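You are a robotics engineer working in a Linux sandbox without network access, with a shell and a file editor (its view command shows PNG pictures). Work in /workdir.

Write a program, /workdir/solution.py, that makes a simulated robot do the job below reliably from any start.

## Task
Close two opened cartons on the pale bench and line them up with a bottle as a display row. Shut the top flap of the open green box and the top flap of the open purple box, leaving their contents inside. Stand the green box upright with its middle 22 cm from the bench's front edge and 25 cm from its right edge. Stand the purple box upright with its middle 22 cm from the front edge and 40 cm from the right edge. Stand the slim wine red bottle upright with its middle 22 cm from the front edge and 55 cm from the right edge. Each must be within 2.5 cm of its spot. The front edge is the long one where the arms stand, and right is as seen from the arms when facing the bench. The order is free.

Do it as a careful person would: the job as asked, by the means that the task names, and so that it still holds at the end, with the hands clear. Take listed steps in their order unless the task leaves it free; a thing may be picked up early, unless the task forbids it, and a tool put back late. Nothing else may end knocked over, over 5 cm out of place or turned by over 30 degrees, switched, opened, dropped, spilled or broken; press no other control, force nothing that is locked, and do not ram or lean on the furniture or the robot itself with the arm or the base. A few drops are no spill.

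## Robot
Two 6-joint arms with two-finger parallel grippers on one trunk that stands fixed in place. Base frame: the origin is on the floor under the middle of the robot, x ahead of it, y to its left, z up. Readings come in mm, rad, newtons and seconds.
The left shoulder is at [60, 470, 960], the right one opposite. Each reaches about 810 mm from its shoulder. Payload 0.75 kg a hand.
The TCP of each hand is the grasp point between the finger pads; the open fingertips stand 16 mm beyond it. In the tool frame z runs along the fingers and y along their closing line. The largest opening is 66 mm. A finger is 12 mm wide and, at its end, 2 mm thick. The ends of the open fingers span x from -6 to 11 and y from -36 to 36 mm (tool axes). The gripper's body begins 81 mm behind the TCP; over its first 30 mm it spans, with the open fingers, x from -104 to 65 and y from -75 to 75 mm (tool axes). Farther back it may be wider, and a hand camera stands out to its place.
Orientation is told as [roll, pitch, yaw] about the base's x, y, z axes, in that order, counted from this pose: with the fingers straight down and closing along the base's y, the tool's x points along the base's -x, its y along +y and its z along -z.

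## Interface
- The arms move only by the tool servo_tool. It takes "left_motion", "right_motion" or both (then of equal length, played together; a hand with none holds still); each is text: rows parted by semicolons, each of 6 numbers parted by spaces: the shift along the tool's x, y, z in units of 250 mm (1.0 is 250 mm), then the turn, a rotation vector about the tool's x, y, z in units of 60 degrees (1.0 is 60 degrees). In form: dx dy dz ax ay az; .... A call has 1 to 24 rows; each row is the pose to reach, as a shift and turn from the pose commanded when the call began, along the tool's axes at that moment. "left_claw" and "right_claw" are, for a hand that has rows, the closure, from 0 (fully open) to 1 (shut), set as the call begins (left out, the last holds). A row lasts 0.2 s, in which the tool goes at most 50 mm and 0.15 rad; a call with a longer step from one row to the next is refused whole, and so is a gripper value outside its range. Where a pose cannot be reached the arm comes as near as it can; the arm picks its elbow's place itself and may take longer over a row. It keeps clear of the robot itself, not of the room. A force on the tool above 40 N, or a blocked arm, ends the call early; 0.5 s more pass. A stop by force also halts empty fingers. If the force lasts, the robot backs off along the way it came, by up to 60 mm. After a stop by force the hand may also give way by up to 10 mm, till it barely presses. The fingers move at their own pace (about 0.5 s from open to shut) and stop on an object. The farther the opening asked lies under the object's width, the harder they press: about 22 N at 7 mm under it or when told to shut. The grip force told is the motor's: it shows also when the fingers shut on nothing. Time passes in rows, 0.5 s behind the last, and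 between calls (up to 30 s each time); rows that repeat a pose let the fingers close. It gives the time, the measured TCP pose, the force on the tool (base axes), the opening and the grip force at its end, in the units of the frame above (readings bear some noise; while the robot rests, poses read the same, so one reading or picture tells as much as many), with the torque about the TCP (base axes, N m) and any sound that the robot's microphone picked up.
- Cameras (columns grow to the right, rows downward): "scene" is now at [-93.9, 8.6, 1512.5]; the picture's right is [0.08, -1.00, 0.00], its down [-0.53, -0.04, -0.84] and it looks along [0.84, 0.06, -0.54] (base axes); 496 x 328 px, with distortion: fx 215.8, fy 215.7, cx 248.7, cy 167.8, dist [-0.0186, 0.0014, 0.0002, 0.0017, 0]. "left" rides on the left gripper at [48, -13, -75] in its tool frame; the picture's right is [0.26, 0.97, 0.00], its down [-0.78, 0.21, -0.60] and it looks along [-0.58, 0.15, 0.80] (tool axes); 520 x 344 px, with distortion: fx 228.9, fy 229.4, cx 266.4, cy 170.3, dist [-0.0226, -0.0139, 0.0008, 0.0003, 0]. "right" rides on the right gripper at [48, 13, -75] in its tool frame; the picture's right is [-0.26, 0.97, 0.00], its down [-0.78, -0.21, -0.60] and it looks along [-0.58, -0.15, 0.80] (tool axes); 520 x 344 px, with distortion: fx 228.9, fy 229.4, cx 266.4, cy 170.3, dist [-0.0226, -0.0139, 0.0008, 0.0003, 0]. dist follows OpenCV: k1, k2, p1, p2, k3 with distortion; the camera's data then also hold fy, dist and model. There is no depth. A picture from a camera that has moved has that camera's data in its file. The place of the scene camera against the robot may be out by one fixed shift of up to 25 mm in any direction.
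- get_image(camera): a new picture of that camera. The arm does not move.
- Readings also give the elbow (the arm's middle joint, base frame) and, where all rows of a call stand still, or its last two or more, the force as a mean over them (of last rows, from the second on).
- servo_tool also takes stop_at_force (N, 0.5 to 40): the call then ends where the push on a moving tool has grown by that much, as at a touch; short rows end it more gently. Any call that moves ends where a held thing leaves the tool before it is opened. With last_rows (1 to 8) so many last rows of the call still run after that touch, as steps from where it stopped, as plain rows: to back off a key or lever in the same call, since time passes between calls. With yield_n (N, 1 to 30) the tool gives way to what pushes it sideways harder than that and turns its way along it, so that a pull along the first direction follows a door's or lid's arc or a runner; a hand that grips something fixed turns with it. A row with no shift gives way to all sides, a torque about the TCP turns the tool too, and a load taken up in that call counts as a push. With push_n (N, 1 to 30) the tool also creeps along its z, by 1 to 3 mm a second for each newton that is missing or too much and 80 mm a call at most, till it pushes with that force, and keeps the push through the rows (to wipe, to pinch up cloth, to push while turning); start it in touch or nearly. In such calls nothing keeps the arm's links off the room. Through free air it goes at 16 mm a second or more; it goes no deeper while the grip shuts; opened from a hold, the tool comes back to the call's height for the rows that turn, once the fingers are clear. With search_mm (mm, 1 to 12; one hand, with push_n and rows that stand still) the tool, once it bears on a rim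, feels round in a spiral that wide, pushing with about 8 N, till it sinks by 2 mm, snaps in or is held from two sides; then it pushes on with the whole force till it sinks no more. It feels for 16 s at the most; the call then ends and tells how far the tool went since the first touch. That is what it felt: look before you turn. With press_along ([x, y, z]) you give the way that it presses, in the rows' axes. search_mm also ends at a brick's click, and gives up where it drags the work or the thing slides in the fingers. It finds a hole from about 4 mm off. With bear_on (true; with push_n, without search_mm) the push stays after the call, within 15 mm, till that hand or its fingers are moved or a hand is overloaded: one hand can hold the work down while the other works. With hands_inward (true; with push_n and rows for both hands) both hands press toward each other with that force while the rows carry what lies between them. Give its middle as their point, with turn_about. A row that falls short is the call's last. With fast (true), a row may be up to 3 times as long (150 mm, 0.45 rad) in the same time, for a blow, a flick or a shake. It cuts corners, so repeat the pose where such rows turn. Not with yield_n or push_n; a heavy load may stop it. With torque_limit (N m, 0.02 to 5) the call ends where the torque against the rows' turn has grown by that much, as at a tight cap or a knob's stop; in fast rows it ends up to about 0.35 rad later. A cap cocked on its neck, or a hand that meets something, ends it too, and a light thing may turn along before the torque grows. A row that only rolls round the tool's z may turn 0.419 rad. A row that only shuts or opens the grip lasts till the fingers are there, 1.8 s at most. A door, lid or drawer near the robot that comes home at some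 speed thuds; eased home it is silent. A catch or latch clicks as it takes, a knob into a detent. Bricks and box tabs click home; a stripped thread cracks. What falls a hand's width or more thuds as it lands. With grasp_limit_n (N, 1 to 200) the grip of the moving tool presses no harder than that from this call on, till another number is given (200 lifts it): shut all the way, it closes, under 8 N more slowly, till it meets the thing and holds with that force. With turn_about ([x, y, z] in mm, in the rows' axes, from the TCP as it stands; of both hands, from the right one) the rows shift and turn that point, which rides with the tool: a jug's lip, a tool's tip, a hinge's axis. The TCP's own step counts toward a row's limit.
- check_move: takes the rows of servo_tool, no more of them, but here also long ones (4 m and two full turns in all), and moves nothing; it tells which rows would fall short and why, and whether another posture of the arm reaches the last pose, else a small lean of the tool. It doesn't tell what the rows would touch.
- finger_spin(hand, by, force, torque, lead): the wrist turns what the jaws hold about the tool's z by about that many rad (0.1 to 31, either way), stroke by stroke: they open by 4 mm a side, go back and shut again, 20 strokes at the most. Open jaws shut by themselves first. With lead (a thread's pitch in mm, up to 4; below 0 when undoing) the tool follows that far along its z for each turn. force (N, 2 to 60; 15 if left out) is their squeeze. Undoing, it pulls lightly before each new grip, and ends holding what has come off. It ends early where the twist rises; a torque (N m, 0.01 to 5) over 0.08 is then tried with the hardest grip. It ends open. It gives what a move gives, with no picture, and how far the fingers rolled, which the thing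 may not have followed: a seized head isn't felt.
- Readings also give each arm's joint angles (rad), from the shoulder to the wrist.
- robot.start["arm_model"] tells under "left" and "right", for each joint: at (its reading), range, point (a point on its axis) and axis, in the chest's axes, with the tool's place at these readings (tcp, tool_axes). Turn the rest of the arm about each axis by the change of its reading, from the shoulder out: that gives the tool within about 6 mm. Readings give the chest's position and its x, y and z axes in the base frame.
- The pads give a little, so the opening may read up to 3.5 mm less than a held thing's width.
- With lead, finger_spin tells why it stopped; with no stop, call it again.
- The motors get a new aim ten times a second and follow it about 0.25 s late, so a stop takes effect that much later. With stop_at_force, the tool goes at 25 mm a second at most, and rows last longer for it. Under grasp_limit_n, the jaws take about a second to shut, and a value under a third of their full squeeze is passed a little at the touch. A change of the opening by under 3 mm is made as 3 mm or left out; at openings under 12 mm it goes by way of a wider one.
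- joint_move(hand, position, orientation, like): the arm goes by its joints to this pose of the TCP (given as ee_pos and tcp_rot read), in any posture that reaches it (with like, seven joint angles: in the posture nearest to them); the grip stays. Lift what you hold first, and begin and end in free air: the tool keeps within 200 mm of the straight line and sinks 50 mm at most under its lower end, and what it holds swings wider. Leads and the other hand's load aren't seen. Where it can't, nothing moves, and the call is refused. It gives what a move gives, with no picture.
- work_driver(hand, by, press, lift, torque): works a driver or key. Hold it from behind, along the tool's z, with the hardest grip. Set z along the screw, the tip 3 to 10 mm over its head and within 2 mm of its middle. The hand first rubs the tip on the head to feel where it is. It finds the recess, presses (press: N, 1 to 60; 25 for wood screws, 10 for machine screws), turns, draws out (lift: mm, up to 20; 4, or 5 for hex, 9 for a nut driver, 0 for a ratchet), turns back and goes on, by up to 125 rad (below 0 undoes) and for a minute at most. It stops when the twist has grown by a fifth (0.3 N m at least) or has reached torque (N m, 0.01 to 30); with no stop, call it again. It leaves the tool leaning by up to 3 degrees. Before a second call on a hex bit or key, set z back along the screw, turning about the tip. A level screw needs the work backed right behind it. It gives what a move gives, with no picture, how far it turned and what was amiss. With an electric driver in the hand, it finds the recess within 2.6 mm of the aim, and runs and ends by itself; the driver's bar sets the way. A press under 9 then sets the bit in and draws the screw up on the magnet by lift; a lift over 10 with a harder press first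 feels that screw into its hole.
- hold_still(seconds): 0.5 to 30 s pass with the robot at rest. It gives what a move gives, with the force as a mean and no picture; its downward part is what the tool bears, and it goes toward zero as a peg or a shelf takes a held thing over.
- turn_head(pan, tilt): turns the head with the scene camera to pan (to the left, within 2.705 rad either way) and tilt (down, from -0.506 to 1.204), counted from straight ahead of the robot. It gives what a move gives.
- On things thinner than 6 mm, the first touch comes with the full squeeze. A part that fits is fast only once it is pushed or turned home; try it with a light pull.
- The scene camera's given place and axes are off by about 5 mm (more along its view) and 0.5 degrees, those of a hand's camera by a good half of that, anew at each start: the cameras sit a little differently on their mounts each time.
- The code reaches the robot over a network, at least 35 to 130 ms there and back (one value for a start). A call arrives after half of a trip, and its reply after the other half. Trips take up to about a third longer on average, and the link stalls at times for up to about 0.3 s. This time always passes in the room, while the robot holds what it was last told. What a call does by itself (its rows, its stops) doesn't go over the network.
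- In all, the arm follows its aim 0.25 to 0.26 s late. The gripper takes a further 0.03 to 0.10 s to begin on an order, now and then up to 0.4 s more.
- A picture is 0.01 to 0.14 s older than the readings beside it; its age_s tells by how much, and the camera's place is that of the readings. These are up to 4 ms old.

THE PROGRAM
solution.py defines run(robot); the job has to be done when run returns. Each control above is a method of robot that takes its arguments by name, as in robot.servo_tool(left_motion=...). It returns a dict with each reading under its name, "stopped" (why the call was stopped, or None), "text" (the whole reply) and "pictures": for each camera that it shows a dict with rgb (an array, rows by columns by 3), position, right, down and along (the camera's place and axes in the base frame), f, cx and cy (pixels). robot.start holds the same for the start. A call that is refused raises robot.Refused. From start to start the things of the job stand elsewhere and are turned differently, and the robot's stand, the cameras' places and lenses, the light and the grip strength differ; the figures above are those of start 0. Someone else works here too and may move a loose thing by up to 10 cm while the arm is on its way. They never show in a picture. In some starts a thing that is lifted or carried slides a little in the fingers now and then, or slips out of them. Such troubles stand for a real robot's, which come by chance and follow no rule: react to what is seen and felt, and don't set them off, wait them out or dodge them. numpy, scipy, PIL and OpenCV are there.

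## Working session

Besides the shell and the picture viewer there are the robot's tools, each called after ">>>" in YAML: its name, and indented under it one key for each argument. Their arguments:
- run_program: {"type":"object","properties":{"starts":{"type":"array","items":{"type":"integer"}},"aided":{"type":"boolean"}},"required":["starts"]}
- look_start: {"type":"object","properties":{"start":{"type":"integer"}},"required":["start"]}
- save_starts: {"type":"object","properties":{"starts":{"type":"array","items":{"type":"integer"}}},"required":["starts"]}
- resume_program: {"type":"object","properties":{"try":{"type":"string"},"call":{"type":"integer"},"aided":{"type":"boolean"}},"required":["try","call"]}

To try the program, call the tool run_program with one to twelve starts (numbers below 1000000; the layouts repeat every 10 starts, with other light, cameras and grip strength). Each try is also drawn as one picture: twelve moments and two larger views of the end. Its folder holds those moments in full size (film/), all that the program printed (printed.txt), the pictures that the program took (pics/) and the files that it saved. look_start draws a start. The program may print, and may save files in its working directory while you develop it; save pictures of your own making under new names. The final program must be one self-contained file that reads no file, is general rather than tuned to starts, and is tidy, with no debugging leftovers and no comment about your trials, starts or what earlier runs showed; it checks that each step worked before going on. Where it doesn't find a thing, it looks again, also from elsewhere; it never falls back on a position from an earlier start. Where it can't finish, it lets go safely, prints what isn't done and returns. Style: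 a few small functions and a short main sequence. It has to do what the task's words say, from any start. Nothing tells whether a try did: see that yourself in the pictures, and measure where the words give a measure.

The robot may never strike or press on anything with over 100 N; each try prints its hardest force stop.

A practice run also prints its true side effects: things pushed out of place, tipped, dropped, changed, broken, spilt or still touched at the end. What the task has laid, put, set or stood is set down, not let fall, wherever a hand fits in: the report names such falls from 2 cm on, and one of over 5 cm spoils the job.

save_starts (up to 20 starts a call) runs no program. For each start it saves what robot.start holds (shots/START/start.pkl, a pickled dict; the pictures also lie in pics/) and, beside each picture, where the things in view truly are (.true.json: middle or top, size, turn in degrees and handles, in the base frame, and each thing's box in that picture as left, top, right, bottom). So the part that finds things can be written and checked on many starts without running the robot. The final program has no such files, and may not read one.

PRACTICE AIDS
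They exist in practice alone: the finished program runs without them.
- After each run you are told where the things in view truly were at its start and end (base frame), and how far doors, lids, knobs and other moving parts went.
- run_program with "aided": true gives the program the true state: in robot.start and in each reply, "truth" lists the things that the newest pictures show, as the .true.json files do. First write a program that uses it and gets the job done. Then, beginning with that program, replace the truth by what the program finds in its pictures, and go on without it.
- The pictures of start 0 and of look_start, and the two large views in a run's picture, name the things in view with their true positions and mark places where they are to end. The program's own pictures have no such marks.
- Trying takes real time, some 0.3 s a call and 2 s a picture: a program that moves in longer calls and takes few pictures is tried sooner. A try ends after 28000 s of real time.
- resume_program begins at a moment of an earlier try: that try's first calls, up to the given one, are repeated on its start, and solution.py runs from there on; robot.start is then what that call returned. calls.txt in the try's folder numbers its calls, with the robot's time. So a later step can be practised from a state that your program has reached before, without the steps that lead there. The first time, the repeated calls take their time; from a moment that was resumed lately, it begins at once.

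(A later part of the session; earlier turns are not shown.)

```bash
    for turn, pitch in itertools.product((0, 15, -15), (40, 30)) if way else ():
        poses = np.c_[tips, np.tile([square + turn * DEG, pitch * DEG], (len(tips), 1))]
        poses[:, :3] -= tool_axes(poses).apply([0, 0, 16])
        around = [look, *poses, poses[-1] - [0, 0, 25, 0, 0], poses[-1] + [0, 0, 25, 0, 0], look]
        if arm.reaches(poses, -2 * margin) and is_clear(arm, around, others, margin, opening=0):
            return way, poses
    return None


def possible_steps(world, things, margin):
    """Each step that can be done now, as (arm, name, goal or None to shut, way in), and its outcome."""
    for name, thing in things.items():
        goals = [None] * int(thing.is_open) + [world.on_bench(spot) for spot in [thing.spot, *PARKING]]
        for goal in goals:
            if goal and distance(goal, thing.pose) <= TOLERANCE:
                continue
            if goal and any(distance(goal, t.pose) < 75 for t in things.values() if t is not thing):
                continue
            yield name, goal


def next_step(world, margin):
    """First of the fewest steps that finish the job: (arm, name, goal or None to shut it, way in)."""
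    queue, tried, count = [], set(), itertools.count()

    def expand(things, depth, first):
        for name, goal in possible_steps(world, things, margin):
            change = {"pose": (*goal, world.bench[2])} if goal else {"flap": 0.0}
            after = {**things, name: replace(things[name], **change)}
            heapq.heappush(queue, (depth + 1.2 * len(world.undone(after)), next(count),
                                   depth, things, name, goal, after, first))

    expand(world.things, 1, None)
    for _ in range(600):
        if not queue:
            break
        _, _, depth, things, name, goal, after, first = heapq.heappop(queue)
        if tuple(after.values()) in tried:
            continue
        for arm in sorted(world.arms, key=lambda a: distance(a.shoulder, goal or things[name].pose)):
            plan = plan_carry(world, arm, things, name, goal, margin) if goal else plan_shut(arm, things, name, margin)
            if plan:
                step = first or (arm, name, goal, plan[0])
                if not world.undone(after):
                    return step
                tried.add(tuple(after.values()))
                expand(after, depth + 1, step)
                break
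    return None


# ------------------------------------------------------------------ doing

def press_down(arm, pose):
    """Lower the hand slowly toward pose and on, till what is under it stops it. Gives that height."""
    arm.move(pose - [0, 0, 7, 0, 0], speed=15, free=False)
    for beyond in (14, 20, 26):
        height = arm.pose()[2]
        arm.follow(arm.inverse(np.r_[pose[:2], min(pose[2], height) - beyond, pose[3:]][None])[0], free=False)
        if height - arm.pose()[2] < 1.5 and arm.pose()[2] < pose[2] + 6:
            break
    return arm.pose()[2]


def shut(world, arm, name):
    look = arm.pose()
    plan = plan_shut(arm, world.things, name, 4)
    if not plan:
        raise Trouble(f"no room to shut the {name}")
    stroke = plan[1]
    arm.move(stroke[0], speed=80, claw=1)
    arm.move(stroke[1], speed=60)
    world.check_unmoved()
    for pose in stroke[2:]:
        arm.move(pose, speed=35)
    press_down(arm, stroke[-1] - [0, 0, 18, 0, 0])
    arm.move(stroke[-1] + [0, 0, 18, 0, 0], speed=50)
    arm.move(look, speed=80)
    arm.set_claw(0)
    if world.inspect(arm, name).is_open:
        raise Trouble(f"the flap of the {name} is still up")


def take(world, arm, name, heading):
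    thing = world.things[name]
    _, near, around = stations(thing, heading)
    arm.move(near + (near - around) * 0.4, near, speed=60)
    world.sight(arm, name)
    for pose in np.linspace(near, around, 5)[[1, 2, 4]]:
        arm.move(pose, speed=35)
    arm.set_claw(1)
    if not thing.size[1] - 14 < arm.read("opening") < thing.size[1] + 6:
        raise Trouble(f"the {name} is not in the fingers")
    arm.loaded = True


def set_down(arm, pose):
    press_down(arm, pose)
    arm.loaded = False
    arm.set_claw(1)
    arm.set_claw(0)


def carry(world, arm, name, goal):
    plan = plan_carry(world, arm, world.things, name, goal, 4)
    if not plan:
        raise Trouble(f"no room to move the {name}")
    poses = plan[1]
    take(world, arm, name, poses[0][3])
    try:
        arm.move(poses[0], speed=30)
        world.check_unmoved(held=name)
        for pose in between(poses, 90)[1:]:
            arm.move(pose, speed=60)
        set_down(arm, poses[-1] - [0, 0, CARRY_HEIGHT, 0, 0])
    finally:
        x, y, _, heading, _ = arm.pose()
        world.things[name] = replace(world.things[name], pose=(x, y, heading))
    look, near, _ = stations(world.things[name], poses[-1][3])
    arm.move(near, speed=40)
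    arm.move(look, speed=80)


def withdraw(world, arm, name):
    """Set down what the hand holds, back away from the things and return to rest."""
    if arm.loaded:
        set_down(arm, np.r_[arm.pose()[:2], BENCH_Z + world.things[name].grip, arm.pose()[3:]])
    here = arm.pose()
    back = np.r_[-np.cos(here[3]), -np.sin(here[3]), 0, 0, 0]
    if here[4] > 24 * DEG:
        here = here + [0, 0, 30, 0, 0]
        arm.move(here, speed=40)
    elif arm.read("opening") < 60:
        arm.set_claw(0)
    for margin, length in itertools.product((12, 0), (0, 50, 90, 130)):
        way = way_in(arm, here + back * length, world.things.values(), margin)
        if way:
            break
    else:
        length, way = 90, [np.r_[(here + back * 90)[:2], 1210, here[3:]], here + back * 90]
    if length:
        arm.move(way[-1], speed=40)
    arm.move(*way[-2::-1], arm.rest, claw=0)


def do_step(world, arm, name, goal, way):
    try:
        arm.move(*way, claw=0)
        world.check_unmoved()
        thing = world.inspect(arm, name)
        if goal:
            carry(world, arm, name, goal)
        elif thing.is_open:
            shut(world, arm, name)
    except Trouble as trouble:
        print(f"Trying again: {trouble}")
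    for attempt in range(3):
        try:
            return withdraw(world, arm, name)
        except Trouble:
            if attempt == 2:
                raise


def run(robot):
    world = World(robot)
    try:
        for arm in world.arms:
            arm.unfold()
        world.survey()
        for _ in range(MAX_STEPS):
            if not world.undone(world.things):
                break
            step = next_step(world, 12) or next_step(world, 5)
            if not step:
                raise Trouble("no safe way to go on")
            do_step(world, *step)
            world.survey()
    except (Trouble, robot.Refused) as trouble:
        print(f"Stopped: {trouble}")
    print("; ".join(world.undone(world.things)) or "Both boxes are shut and the row stands.")
EOF
cat > hook.py <<'EOF'


# ======== development wrapper
import pickle, time, traceback
np.set_printoptions(precision=1, suppress=True, linewidth=200)
_LOG=[]; _SEEN={}; _TRUE={}
def _truth(r):
    T=r.get('truth') or []; T=T['things'] if isinstance(T,dict) else T; s=''
    for t in T:
        if 'strip' in t['name']: _TRUE['bench']=(t['top'][0]-130,t['top'][1]-750)
        if 'box' in t['name'] or 'rinse' in t['name']:
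            k={'sage':'green box','plum':'purple box','locked':'bottle'}[t['name'].split()[0]]
            if 'now' in t: k+=' flap'; _TRUE[k]=t['now']; d=f"{k[0]}flap {round(t['now'])}"
            else: _TRUE[k]=(*t['centre'][:2],t.get('yaw'),t['foot_top_z'][0]-860,t.get('tilt')); d=k[0]+str([int(v) for v in _TRUE[k]]).replace(' ','')
            if _SEEN.get(k)!=d: s+=' |'+d
            _SEEN[k]=d
    return s
class _Proxy:
    def __init__(s,r): s.r=r; s.start=r.start; s.Refused=r.Refused; s.n=0; _LOG.append(('start',{},dict(r.start))); print('start',_truth(r.start))
    def __getattr__(s,name):
        def f(**kw):
            s.n+=1
            try: r=getattr(s.r,name)(**kw)
            except s.Refused as e: print('REFUSED',name,e); _LOG.append((name,kw,None)); raise
            _LOG.append((name,kw,dict(r))); t=f"  [{s.n}] {name[:5]} {kw.get('camera','')}"
            for h in('left','right'):
                if h+'_motion' in kw or kw.get('hand')==h:
                    t+=f"{h[0]} t={r['t']:.0f} {np.array(r[h+'_ee_pos']).round().astype(int)} F={np.linalg.norm(r[h+'_ft_force']):.0f}/{r[h+'_ft_force'][2]:.0f} o={r[h+'_opening']:.0f}"
            for l in r['text'].split('\n'):
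                if not l.startswith(('t:','left_','right_','chest','head','taken','left joints','right joints')): t+=' <<'+l+'>>'
            print(t+_truth(r)); return {k:v for k,v in r.items() if k!='truth'}
        return f
def _wrap(owner,name,after=None,before=None):
    f=getattr(owner,name) if owner else globals()[name]
    def g(*a,**k):
        if before: before(*a,**k)
        t=time.process_time(); r=f(*a,**k)
        if after: after(r,time.process_time()-t,*a,**k)
        return r
    if owner: setattr(owner,name,g)
    else: globals()[name]=g
def _survey(r,dt,w):
    s=f'SURVEY bench {np.array(w.bench)*[1,1,1/DEG]} dz {w.head_shift[2]:.1f}'
    for t in w.things.values():
        uv=to_local([*t.pose[:2],0],w.bench)[:2]; s+=f' | {t.name[0]} {uv} y{t.pose[2]/DEG:.0f}'+(f' f{t.flap/DEG:.0f}' if t.is_box else '')
        if t.name in _TRUE: s+=f' e{uv-np.subtract(_TRUE[t.name][:2],_TRUE["bench"])}'
    print(s)
_M=[]
_wrap(None,'align',lambda r,dt,*a,**k:_M.append(np.round(r[1],2).tolist()))
_wrap(None,'search',lambda r,dt,*a,**k:_M.append(round(float(r[1]),2)))
_wrap(World,'survey',_survey)
_wrap(World,'sight',lambda r,dt,w,arm,name:print('SIGHT',arm.side,name,'off',arm.offset,'tw',arm.twist.as_rotvec()/DEG,f'yaw {w.things[name].pose[2]/DEG:.1f}',_M),lambda *a:_M.clear())
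_wrap(World,'inspect',lambda r,dt,w,arm,name:r.is_box and print('FLAP',name,round(r.flap/DEG),'true',_TRUE.get(name+' flap')))
_wrap(None,'next_step',lambda r,dt,*a:print('STEP',r and (r[0].side,r[1],r[2] and np.array(r[2]),len(r[3])),f'cpu {dt:.1f}'))
_wrap(Arm,'move',lambda r,dt,arm,*p,**k:print('      err',(arm.pose()-p[-1])*[1,1,1,1/DEG,1/DEG]))
_run=run
def run(robot):
    try: _run(_Proxy(robot))
    finally:
        if not getattr(robot,'replay',False) is True: pickle.dump(_LOG,open('log.pkl','wb'))
        print('.'*4000)
EOF
cat > t8.py <<'EOF'
import sys,pickle,json,time
from sol import *
import sol
np.set_printoptions(precision=1,suppress=True,linewidth=200)
class Fake:
    Refused=ValueError
    def __init__(s,i): s.start=pickle.load(open(f'../shots/{i}/start.pkl','rb'))
    def turn_head(s,**k): pass
    def get_image(s,camera): return s.start
for i in map(int,sys.argv[2:]) if sys.argv[2:] else range(20):
    w=World(Fake(i)); t0=time.time()
    T={t['name']:t for t in json.load(open(f'../shots/{i}/pics/000_scene.true.json'))['things']}
    b=np.array(T['bench front strip']['top'][:2])-[130,750]
    try: w.survey()
    except Trouble as e: print(i,e); continue
    s=f"{i} bench {np.array(w.bench[:2])-b} {w.bench[2]/DEG:.1f} dz {w.head_shift[2]:.1f}"
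    for t,n in zip(w.things.values(),['sage green hair oil box','plum shampoo box','locked wine red rinse bottle']):
        s+=f" | {to_local([*t.pose[:2],0],w.bench)[:2]-(T[n]['centre'][:2]-b)} {t.pose[2]/DEG:.1f}"
    print(s,round(time.time()-t0,1))
    if sys.argv[1]=='plan':
        s=''
        while w.undone(w.things):
            st=next_step(w,12)
            if not st: s+=' NONE'; break
            a,n,g,way=st
            if g: p=plan_carry(w,a,w.things,n,g,12)[1]; s+=f" {a.side[0]}:{n[0]}->{to_local([*g,0],w.bench)[:2].round()} h{p[0][3]/DEG:.0f},{p[-1][3]/DEG:.0f} r{len(p)};"
            else: s+=f" {a.side[0]}:shut {n[0]};"
            w.things[n]=replace(w.things[n],**({'pose':(*g,p[-1][3])} if g else {'flap':0.}))
        print('   ',s,round(time.time()-t0,1))
EOF
python3 t8.py no
```

```text
0 bench [15.5  9. ] -0.4 dz -2.0 | [2.9 1.3] 1.8 | [ 2.3 -2.8] -4.6 | [ 1.7 -2. ] 0.0 1.7
1 bench [13.6 -7.6] -1.1 dz 3.7 | [0.3 2.6] -0.5 | [1.8 0.9] -0.8 | [14.6  2.9] 0.0 1.8
2 bench [ 10.3 -23. ] -0.1 dz 8.8 | [0.6 5. ] 2.2 | [1.8 2.3] -0.5 | [11.3  6.8] 0.0 1.8
3 bench [-11.2 -16.2] 0.3 dz 1.3 | [0.8 3.9] 0.2 | [2.4 2.5] 0.0 | [  97.  -381.9] 0.0 1.3
4 bench [ 7.2 18. ] -0.1 dz -1.9 | [ 2.2 -0.4] 0.1 | [ 2.5 -3.2] -3.0 | [ 9.9 -0.1] 0.0 1.6
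5 not all three things are seen standing
6 bench [15.3  5.5] 0.4 dz -7.8 | [0.5 3.6] 2.0 | [1.5 2.3] 0.1 | [ 193.5 -341.5] 0.0 1.6
7 bench [  7.7 -12. ] -0.1 dz 8.0 | [1.4 7.4] 0.4 | [3.7 4.9] 0.0 | [ 109.4 -351.7] 0.0 1.6
8 bench [ 4.9 18.8] 0.5 dz -1.4 | [0.9 4.8] 6.3 | [ 1.2 -0.6] -2.5 | [10.  4.] 0.0 1.5
9 bench [11.4 -4.7] -0.2 dz -0.6 | [3.  2.5] -0.5 | [2.5 0.2] -1.6 | [5.6 8.8] 0.0 1.2
10 bench [ 19.9 -10.9] -0.3 dz 8.5 | [2.8 4. ] 1.5 | [ 2.8 -1.3] -5.8 | [2.  0.6] 0.0 1.2
11 bench [11.9 15.5] 0.3 dz 2.3 | [-0.4  2.4] 1.8 | [1.7 0.7] 0.4 | [ 7.1 -0.8] 0.0 1.2
12 bench [ 16.9 -12.6] -0.0 dz 0.8 | [1.5 7.4] 2.5 | [3.8 3.1] -2.0 | [11.2  9.2] 0.0 1.1
13 bench [  6.  -14.8] 0.3 dz 0.3 | [0.7 4.2] 0.3 | [1.7 3.1] -0.0 | [12.4  9.1] 0.0 1.2
14 bench [10.1 -2.6] -0.1 dz -3.6 | [2.8 4. ] -0.3 | [2.8 1.9] -1.7 | [9.8 5.1] 0.0 1.1
15 bench [ 4.4 13.3] -0.0 dz -6.7 | [-0.8  0.8] -0.1 | [2.1 0.6] -0.1 | [ 239.  -376.2] 0.0 1.2
16 bench [-9.3  7.4] 0.1 dz 4.4 | [0.1 4.3] 2.4 | [2.  2.7] -0.1 | [ 197.3 -341.4] 0.0 1.4
17 bench [18.7 17.5] 0.4 dz 2.3 | [-0.  5.] 2.9 | [1.4 3. ] 0.3 | [18.5 10.6] 0.0 1.2
18 bench [ 22.3 -17.6] -0.4 dz -0.5 | [3.4 5. ] 2.5 | [ 3.9 -1.1] -5.2 | [13.7  7.5] 0.0 1.5
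19 bench [-8.3  5.5] -0.2 dz 9.5 | [1.2 0.4] -1.1 | [ 2.3 -0. ] -0.0 | [5.5 7.5] 0.0 1.2
```

```bash
cd /workdir; wc dev/*.py; sed -n 1,420p dev/sol.py
```

```text
   56   222  3067 dev/armx.py
   36   121  1971 dev/base.py
   23    33   986 dev/e1.py
   23    39  1019 dev/e2.py
   65   149  3478 dev/e3.py
   19    44  1023 dev/e4.py
   61   225  3444 dev/hook.py
   13    40   544 dev/mont.py
  894  5362 42481 dev/sol.py
   18    41  1087 dev/t1.py
   21    55  1277 dev/t2.py
   25    89  1385 dev/t3.py
   34    87  2007 dev/t4.py
   41    99  2498 dev/t5.py
   36   113  2065 dev/t6.py
   22    77  1072 dev/t7.py
   29   104  1511 dev/t8.py
   50   132  2689 dev/vis.py
 1466  7032 73604 total
"""Shut two cartons and stand them in a row with a bottle.

Lengths are in mm, angles in rad. Places are in the base frame as the scene camera sees it; each
arm learns from its own camera how its readings differ from that. A hand pose is
(x, y, z, heading, pitch) of the fingers, with the hand camera on top.
"""
import heapq
import itertools
from dataclasses import dataclass, replace

import cv2
import numpy as np
from scipy.optimize import least_squares
from scipy.spatial import ConvexHull
from scipy.spatial.transform import Rotation

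DEG = np.pi / 180
BENCH_Z = 860.0
FREE_DEPTH = 300.0          # the bench is kept clear this far from its front edge
PARKING = [(220, 100), (110, 100), (220, 720), (100, 760), (90, 280), (90, 480)]
TOLERANCE = 14.0            # a thing farther than this from its spot is moved
GRIP_PITCH = 15 * DEG
CARRY_HEIGHT = 16.0
FLAP_SHUT = 5 * DEG
MAX_STEPS = 24


class Trouble(Exception):
    """A step did not go as planned; the hand withdraws and the job is planned anew."""


# ------------------------------------------------------------------ the things

@dataclass(frozen=True)
class Thing:
    name: str
    size: tuple             # depth, width between the fingers, height
    grip: float             # height at which it is gripped
    spot: tuple             # its goal, from the bench's front and right edges
    flap: float = None      # angle of a box's flap, which is hinged on the box's +y side
    pose: tuple = None      # x, y, yaw

    @property
    def is_box(self):
        return self.flap is not None

    @property
    def is_open(self):
        return self.is_box and self.flap > FLAP_SHUT


THINGS = [Thing("green box", (56.4, 42.1, 152.3), 112, (220, 250), flap=120 * DEG),
          Thing("purple box", (76.0, 53.7, 213.5), 155, (220, 400), flap=120 * DEG),
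          Thing("bottle", (49.0, 49.0, 255.0), 150, (220, 550))]
BOTTLE_PROFILE = [(22, 0), (24.6, 5), (24.6, 185), (22, 200), (14, 212)]    # radius, height


def flat_turn(angle):
    c, s = np.cos(angle), np.sin(angle)
    return np.array([[c, -s, 0], [s, c, 0], [0, 0, 1]])


def to_world(points, pose):
    """Points of something that stands on the bench at pose (x, y, yaw), in the base frame."""
    return np.asarray(points) @ flat_turn(pose[2]).T + [pose[0], pose[1], BENCH_Z]


def to_local(points, pose):
    return (np.asarray(points) - [pose[0], pose[1], BENCH_Z]) @ flat_turn(pose[2])


def grid(*axes):
    return np.array(list(itertools.product(*axes)), float)


def vertices(thing):
    depth, width, height = thing.size
    if thing.is_box:
        return grid((-depth / 2, depth / 2), (-width / 2, width / 2), (0, height))
    return np.array([(r * np.cos(a), r * np.sin(a), z) for r, z in BOTTLE_PROFILE
                     for a in np.arange(24) * np.pi / 12])


def edge_samples(points):
    """Points along the edges of a convex solid, with their directions and both faces' normals."""
    hull, rows = ConvexHull(points), []
    normals = hull.equations[:, :3]
    for (i, k), j in np.ndenumerate(hull.neighbors):
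        if i < j and normals[i] @ normals[j] < 0.99999:
            a, b = points[np.delete(hull.simplices[i], k)]
            length = np.linalg.norm(b - a)
            rows += [np.r_[p, (b - a) / length, normals[i], normals[j]]
                     for p in np.linspace(a, b, int(length / 6) + 3)[1:-1]]
    return np.split(np.array(rows), 4, axis=1)


EDGES = {thing.name: edge_samples(vertices(thing)) for thing in THINGS}


def outline(thing, eye):
    """The silhouette and creases that can be seen from eye, in the thing's own frame."""
    points, directions, first, second = EDGES[thing.name]
    sight = to_local(eye, thing.pose) - points
    a, b = (sight * first).sum(1) > 0, (sight * second).sum(1) > 0
    seen = (a != b) | (a & ((first * second).sum(1) < 0.1))
    return points[seen], directions[seen]


def segments(*lines):
    """Points and directions along lines given as (start, end, number of points)."""
    points = [np.linspace(a, b, n) for a, b, n in lines]
    steps = np.vstack([np.gradient(p, axis=0) for p in points])
    return np.vstack(points), steps / np.linalg.norm(steps, axis=1)[:, None]


BENCH_EDGES = segments(((0, 15, 0), (0, 900, 0), 70), ((15, 0, 0), (480, 0, 0), 40))


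# ------------------------------------------------------------------ seeing

class View:
    """A picture, white-balanced on the bench, with its camera and the pixels the robot hides."""

    def __init__(self, picture, axes=None, eye=None):
        self.lens = picture
        self.axes = np.array([picture[k] for k in ("right", "down", "along")]).T if axes is None else axes
        self.eye = np.array(picture["position"], float) if eye is None else eye
        self.image = cv2.GaussianBlur(np.float32(picture["rgb"]), (0, 0), 0.8)
        self.hidden = np.zeros(self.image.shape[:2], np.uint8)
        pixels = self.project(grid(range(340, 660, 8), range(-380, 500, 8), [BENCH_Z]))
        colours = sample(self.image, pixels[self.shows(pixels)])
        order = np.argsort(colours.sum(1))
        self.image /= colours[order[int(0.7 * len(order)):int(0.95 * len(order))]].mean(0)

    def project(self, points, axes=None, eye=None):
        p = (points - (self.eye if eye is None else eye)) @ (self.axes if axes is None else axes)
        depth = np.maximum(p[..., 2], 0.45 * np.hypot(p[..., 0], p[..., 1]) + 1e-6)
        x, y = p[..., 0] / depth, p[..., 1] / depth
        (k1, k2, p1, p2, k3), r = self.lens["dist"], x * x + y * y
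        radial = 1 + r * (k1 + r * (k2 + r * k3))
        u = x * radial + 2 * p1 * x * y + p2 * (r + 2 * x * x)
        v = y * radial + 2 * p2 * x * y + p1 * (r + 2 * y * y)
        return np.stack([self.lens["f"] * u + self.lens["cx"], self.lens["fy"] * v + self.lens["cy"]], -1)

    def shows(self, pixels):
        inside = ((pixels > 2) & (pixels < np.array(self.hidden.shape[::-1]) - 3)).all(-1)
        return inside & (sample(self.hidden, pixels) == 0)

    def find_edges(self, points, directions, reach):
        """For model edge points: the nearest edge in the picture, its normal and a weight."""
        pixels = self.project(points)
        normals = (self.project(points + directions) - pixels)[:, ::-1] * [1, -1]
        normals /= np.linalg.norm(normals, axis=1)[:, None] + 1e-9
        steps = np.arange(-reach - 1, reach + 1.01, 0.5)
        across = np.float32(pixels[:, None] + normals[:, None] * steps[:, None])
        profile = cv2.remap(self.image, across, None, cv2.INTER_CUBIC, borderMode=cv2.BORDER_REPLICATE)
        slope = np.linalg.norm(profile[:, 2:] - profile[:, :-2], axis=2)
        before, at, after, steps = slope[:, :-2], slope[:, 1:-1], slope[:, 2:], steps[2:-2]
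        peaks = (at >= before) & (at > after) & self.shows(across[:, 2:-2])
        score = peaks * np.minimum(at, 0.25) * np.exp(-0.75 * (steps / reach) ** 2)
        best = np.arange(len(pixels)), score.argmax(1)
        fine = np.clip((before - after)[best] / ((before - 2 * at + after)[best] - 1e-9), -1, 1) / 4
        weights = np.clip((score[best] - 0.03) / 0.12, 0, 1) * self.shows(pixels)
        return pixels + normals * (steps[best[1]] + fine)[:, None], normals, weights

    def evidence(self, thing):
        """Per pixel: +1 where it has the thing's colour, negative where it shows bare bench."""
        smooth = cv2.GaussianBlur(self.image, (0, 0), 0.8)
        r, g, b = np.moveaxis(np.log(smooth + 0.05), 2, 0)
        if thing.name == "green box":
            hue = np.minimum((g - np.maximum(r, b) - 0.02) / 0.06, (-0.45 - g) / 0.2)
        elif thing.name == "purple box":
            hue = np.minimum((np.minimum(r, b) - g - 0.08) / 0.12, (0.5 - r + b) / 0.15)
        else:
            hue = np.minimum((r - b - 0.1) / 0.2, (r - g - 1.8 * (b - g)) / 0.1)
            hue = np.minimum(hue, (0.4 - g + b) / 0.1)
        hue = np.clip(hue, 0, 1)
        bare = np.clip((smooth.min(2) - 0.6) / 0.2, 0, 1) * (1 - hue)
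        return np.float32(hue - 0.4 * bare)


def sample(image, pixels):
    columns = np.clip(np.rint(pixels[..., 0]), 0, image.shape[1] - 1).astype(int)
    rows = np.clip(np.rint(pixels[..., 1]), 0, image.shape[0] - 1).astype(int)
    return image[rows, columns]


def search(view, thing, places):
    """Where among places (x, y) the standing thing covers most of its colour, and how much."""
    depth, width, height = np.ptp(vertices(thing), axis=0)
    yaw = thing.pose[2] if thing.pose else 0.0
    body = grid((-0.35, 0.35), (-0.35, 0, 0.35), np.linspace(0.02, 0.98, 12)) * (depth, width, height)
    pixels = view.project(to_world(body, (0, 0, yaw)) + np.c_[places, np.zeros(len(places))][:, None])
    scores = (sample(view.evidence(thing), pixels) * view.shows(pixels)).mean(1)
    best = places[scores.argmax()]
    good = (scores >= scores.max() - 0.02) & (np.linalg.norm(places - best, axis=1) < 30)
    return replace(thing, pose=(*places[good].mean(0), yaw)), scores.max()


def align(view, parts, reaches, camera_play=(0,) * 6, pivot=None):
    """Fit edge models, and the view's camera, to the picture.

    parts holds (edges as a function of pose, pose, play of the pose); a play is the expected
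    error, 0 for what is fixed. Gives the poses and, for each, the share of its edges that match.
    """
    axes, eye = view.axes, view.eye
    pivot = eye if pivot is None else pivot
    play = np.r_[camera_play, np.ravel([part[2] for part in parts])]
    starts, free = np.array([part[1] for part in parts], float), play > 0

    def unpack(x):
        change = np.zeros(len(play))
        change[free] = x * play[free]
        turn = Rotation.from_rotvec(change[3:6]).as_matrix()
        return turn @ axes, pivot + change[:3] + turn @ (eye - pivot), starts + change[6:].reshape(-1, 3)

    def misses(x):
        *camera, poses = unpack(x)
        points = np.vstack([to_world(m[0], pose) for m, pose in zip(models, poses)])
        return ((view.project(points, *camera) - found) * normals).sum(1)

    x, poses = np.zeros(free.sum()), starts
    for reach in reaches:
        models = [part[0](pose) for part, pose in zip(parts, poses)]
        points = np.vstack([to_world(m[0], pose) for m, pose in zip(models, poses)])
        directions = np.vstack([m[1] @ flat_turn(pose[2]).T for m, pose in zip(models, poses)])
        found, normals, weights = view.find_edges(points, directions, reach)
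        for scale in (reach, reach / 2):
            trust = np.sqrt(weights) / (1 + (misses(x) / scale) ** 2) / (reach / 2)
            x = least_squares(lambda x: np.r_[trust * misses(x), x], x, max_nfev=3).x
        view.axes, view.eye, poses = unpack(x)
    cuts = np.cumsum([len(m[0]) for m in models])[:-1]
    hits = np.split((weights > 0) * np.exp(-(misses(x) / 1.5) ** 2), cuts)
    shown = np.split(view.shows(view.project(points)), cuts)
    return [tuple(pose) for pose in poses], [h.sum() / max(s.sum(), 20) for h, s in zip(hits, shown)]


def as_part(view, thing, shift, turn):
    play = (shift, shift, turn * DEG * thing.is_box)
    return lambda pose: outline(replace(thing, pose=pose), view.eye), thing.pose, play


def find_bench(view):
    """Pose of the bench's front right corner, from where the pale top ends."""
    pale = np.clip(view.image.min(2), 0.5, 0.85)
    xs, ys = np.arange(120, 700, 4), np.arange(-800, 400, 4)
    plane = grid(xs, ys, [0]).reshape(len(xs), len(ys), 3)
    options = []
    for yaw in np.arange(-12, 13) * DEG:
        top = sample(pale, view.project(to_world(plane, (0, 0, yaw))))
        front = np.median((top[4:] - top[:-4])[:90, ys > -250], axis=1)
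        i = front.argmax() + 2
        right = np.median((top[:, 4:] - top[:, :-4])[i + 4:i + 60, :160], axis=0)
        corner = to_world([xs[i], ys[right.argmax() + 2], 0], (0, 0, yaw))
        sharpness = (top[i + 1] - top[i - 1])[ys > -250].mean()
        options.append((sharpness, min(front.max(), right.max()), (*corner[:2], yaw)))
    _, contrast, pose = max(options)
    if contrast < 0.08:
        raise Trouble("the bench's edges are not seen")
    return pose


def find_thing(view, thing, bench):
    """The thing where it stands on the front of the bench, or None."""
    places = to_world(grid(range(20, 380, 6), range(20, 1000, 6), [0]), bench)[:, :2]
    thing, score = search(view, thing, places)
    if score < 0.3:
        return None
    x, y, yaw = thing.pose
    fits = []
    for turn in (0, -15, 15, -30, 30) if thing.is_box else (0,):
        guess = replace(thing, pose=(x, y, yaw + turn * DEG))
        (pose,), (match,) = align(view, [as_part(view, guess, 20, 10)], (5, 3, 2, 2))
        fits.append((match - 0.1 * abs(pose[2] - yaw), pose))
    match, pose = max(fits)
    return replace(thing, pose=pose) if match > 0.45 else None


def flap_angle(view, box):
    """The angle at which a raised flap's three free edges all show, or 0 where none does."""
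    depth, width, height = box.size
    angles, support = np.arange(8, 165, 2) * DEG, []
    for angle in angles:
        across = np.array([0, -np.cos(angle), np.sin(angle)]) * (width - 1)
        front, back = (np.array([x, width / 2, height]) for x in (-depth / 2, depth / 2))
        points, directions = segments((front + 0.4 * across, front + across, 10),
                                      (back + 0.4 * across, back + across, 10),
                                      (front + across, back + across, 10))
        points = to_world(points, box.pose)
        _, _, weights = view.find_edges(points, directions @ flat_turn(box.pose[2]).T, 2)
        support.append((weights > 0).reshape(3, -1).mean(1).min())
    return angles[np.argmax(support)] if max(support) > 0.7 else 0.0


def mouth_shows(view, box):
    """Whether the dark inside of the box is seen where its lid belongs."""
    depth, width, height = box.size
    span = np.linspace(-0.4, 0.4, 12)
    lid = to_world(grid(span * depth, span * width, [height]), box.pose)
    face = to_world(grid([-depth / 2], span * width, height - np.arange(5, 30, 4)), box.pose)
    lid, face = (np.percentile(sample(view.image, view.project(p)).mean(1), 30) for p in (lid, face))
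    return lid < (0.5 if box.name == "green box" else 1.05 * face)


# ------------------------------------------------------------------ the arms

UPPER_ARM, FOREARM, HAND = np.array([60.0, 0, 300]), 300.0, 200.0
MAX_REACH = 572.0           # shoulder to wrist; beyond it joint friction reads like a collision
JOINT_LOW = np.array([-2.0, -1.6, 0.3, -2.9, 0.25, -2.9])
JOINT_HIGH = np.array([2.0, 1.15, 2.95, 2.9, 2.05, 2.9])
# Balls (x, y, z, radius in the tool's frame) that cover a shut finger and the rest of the hand.
FINGER_BALLS = np.array([(4, 2, 10, 6), (4, 5, -6, 9), (3, 9, -24, 14), (3, 17, -52, 22)], float)
HAND_BALLS = np.array([(x, y, -100, 25) for x in (-15, 15) for y in (-54, -18, 18, 54)]
                      + [(48, -13, -95, 22), (48, 13, -95, 22), (-48, 0, -115, 26), (-80, 0, -108, 32),
                         (0, 0, -145, 42), (0, 0, -200, 52)], float)
# Edges of the open finger on the tool's +y side: its end, its lower and its upper rim.
FINGER_RIMS = [((7.5, 33, 15.3), (-0.3, 33, 15.3), 5), ((-3.5, 33, 4.8), (-14.3, 33, -48), 16),
               ((11.5, 33.6, 5.5), (16.3, 42.6, -17), 12)]
FINGER_EDGES = segments(*[(np.multiply(a, m), np.multiply(b, m), n)
                          for a, b, n in FINGER_RIMS for m in ((1, 1, 1), (1, -1, 1))])
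FINGER_HULL = np.array([(11, 32, 16), (-1.3, 33, 15.3), (-15.7, 33, -55), (-20, 33, -74), (0, 75, -70),
                        (24, 57, -50), (17, 43.8, -20)])


def tool_axes(poses):
    poses = np.atleast_2d(poses)
    return Rotation.from_euler("ZYZ", np.c_[poses[:, 3], poses[:, 4] + np.pi / 2, np.full(len(poses), np.pi)])


def between(poses, step):
    """Poses at most step apart along the straight lines through the given ones."""
    path = [np.asarray(poses[0], float)]
    for a, b in zip(poses, poses[1:]):
        length = np.linalg.norm(np.subtract(b, a) * [1, 1, 1, HAND, HAND])
        path += list(np.linspace(a, b, int(length / step) + 2)[1:])


class JointLag:
    """Learns how far each soft joint rests from its command, by direction of travel, reach and load."""

    def __init__(self):
        self.direction = np.zeros(6)
        self.weights = np.outer([0.003, 0, 0.007, 0.004, 0.004, 0.004], [0, 1, 0, 0, 0])
        self.weights[1] = -0.019, 0.017, -0.022, 0.006, -0.010
        self.cover = np.tile(np.diag([0.006, 0.002, 0.005, 0.002, 0.005]) ** 2, (6, 1, 1))

    @staticmethod
    def features(q, direction, load):
        reach = (60 * np.cos(q[1]) + 300 * np.sin(q[1]) + FOREARM * np.sin(q[1] + q[2])) / 400 - 1
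        return np.c_[np.ones(6), direction, np.full(6, reach), reach * direction, np.full(6, load * (reach + 1))]

    def command(self, start, path, load):
        """Joint commands that make the joints follow path."""
        commands = []
        for q in path:
            moving = np.abs(q - start) > 0.002
            self.direction = np.where(moving, np.sign(q - start), self.direction)
            start = np.where(moving, q, start)
            commands.append(q + (self.weights * self.features(q, self.direction, load)).sum(1))
        return np.array(commands)

    def learn(self, command, before, after, load):
        """A Kalman step for each joint that has moved."""
        for j, f in enumerate(self.features(after, self.direction, load)):
            if abs(after[j] - before[j]) > 0.003:
                self.cover[j, 0, 0] += 0.001 ** 2
                gain = self.cover[j] @ f / (f @ self.cover[j] @ f + 0.002 ** 2)
                self.weights[j] += gain * np.clip(command[j] - after[j] - self.weights[j] @ f, -0.015, 0.015)
                self.cover[j] -= np.outer(gain, f @ self.cover[j])


class Arm:
    def __init__(self, robot, side):
        self.robot, self.side, self.reply = robot, side, robot.start
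        sign = 1.0 if side == "right" else -1.0
        self.signs = np.array([sign, 1, 1, sign, 1, sign])
        self.shoulder = np.array([60, -470 * sign, 960])
        self.rest = np.array([330, -380 * sign, 1230, 0, GRIP_PITCH])
        self.offset, self.twist = np.zeros(3), Rotation.identity()      # true pose against the read one
        self.lag, self.loaded = JointLag(), False
        self.commanded = self.forward(self.joints())

    def read(self, name):
        return np.array(self.reply[f"{self.side}_{name}"], float)

    def joints(self):
        return np.delete(self.read("joint angles"), 2) * self.signs

    def read_axes(self):
        return Rotation.from_euler("xyz", self.read("tcp_rot")) * Rotation.from_euler("y", np.pi)

    def pose(self):
        x, y, z = (self.twist * self.read_axes()).apply([0, 0, 1])
        return np.r_[self.read("ee_pos") + self.offset, np.arctan2(y, x), -np.arcsin(z)]

    def forward(self, q):
        upper = Rotation.from_euler("ZY", q[:2])
        fore = upper * Rotation.from_euler("Y", q[2])
        tool = fore * Rotation.from_euler("ZYZ", q[3:])
        return self.shoulder + upper.apply(UPPER_ARM) + fore.apply([0, 0, FOREARM]) + tool.apply([0, 0, HAND]), tool

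    def inverse(self, poses):
        """Joint angles, elbow places and shoulder-to-wrist distances for the poses."""
        tool = self.twist.inv() * tool_axes(poses)
        wrist = poses[:, :3] - self.offset - tool.apply([0, 0, HAND]) - self.shoulder
        reach, upper = np.linalg.norm(wrist, axis=1), np.linalg.norm(UPPER_ARM)
        swing, slant = np.arctan2(wrist[:, 1], wrist[:, 0]), np.arccos(wrist[:, 2] / reach)
        a, b = (np.arccos(np.clip((near ** 2 + reach ** 2 - far ** 2) / (2 * near * reach), -1, 1))
                for near, far in ((upper, FOREARM), (FOREARM, upper)))
        lift = slant - a - np.arctan2(UPPER_ARM[0], UPPER_ARM[2])
        fore = Rotation.from_euler("ZY", np.c_[swing, slant + b])
        q = np.c_[swing, lift, slant + b - lift, (fore.inv() * tool).as_euler("ZYZ")]
        return q, self.shoulder + self.offset + wrist - fore.apply([0, 0, FOREARM]), reach

    def reaches(self, poses, slack=0.0):
        q, _, reach = self.inverse(poses)
        return (reach.max() < MAX_REACH + slack and ((q > JOINT_LOW) & (q < JOINT_HIGH)).all()
                and np.abs(np.diff(q, axis=0)).max(initial=0) < 0.4)
```

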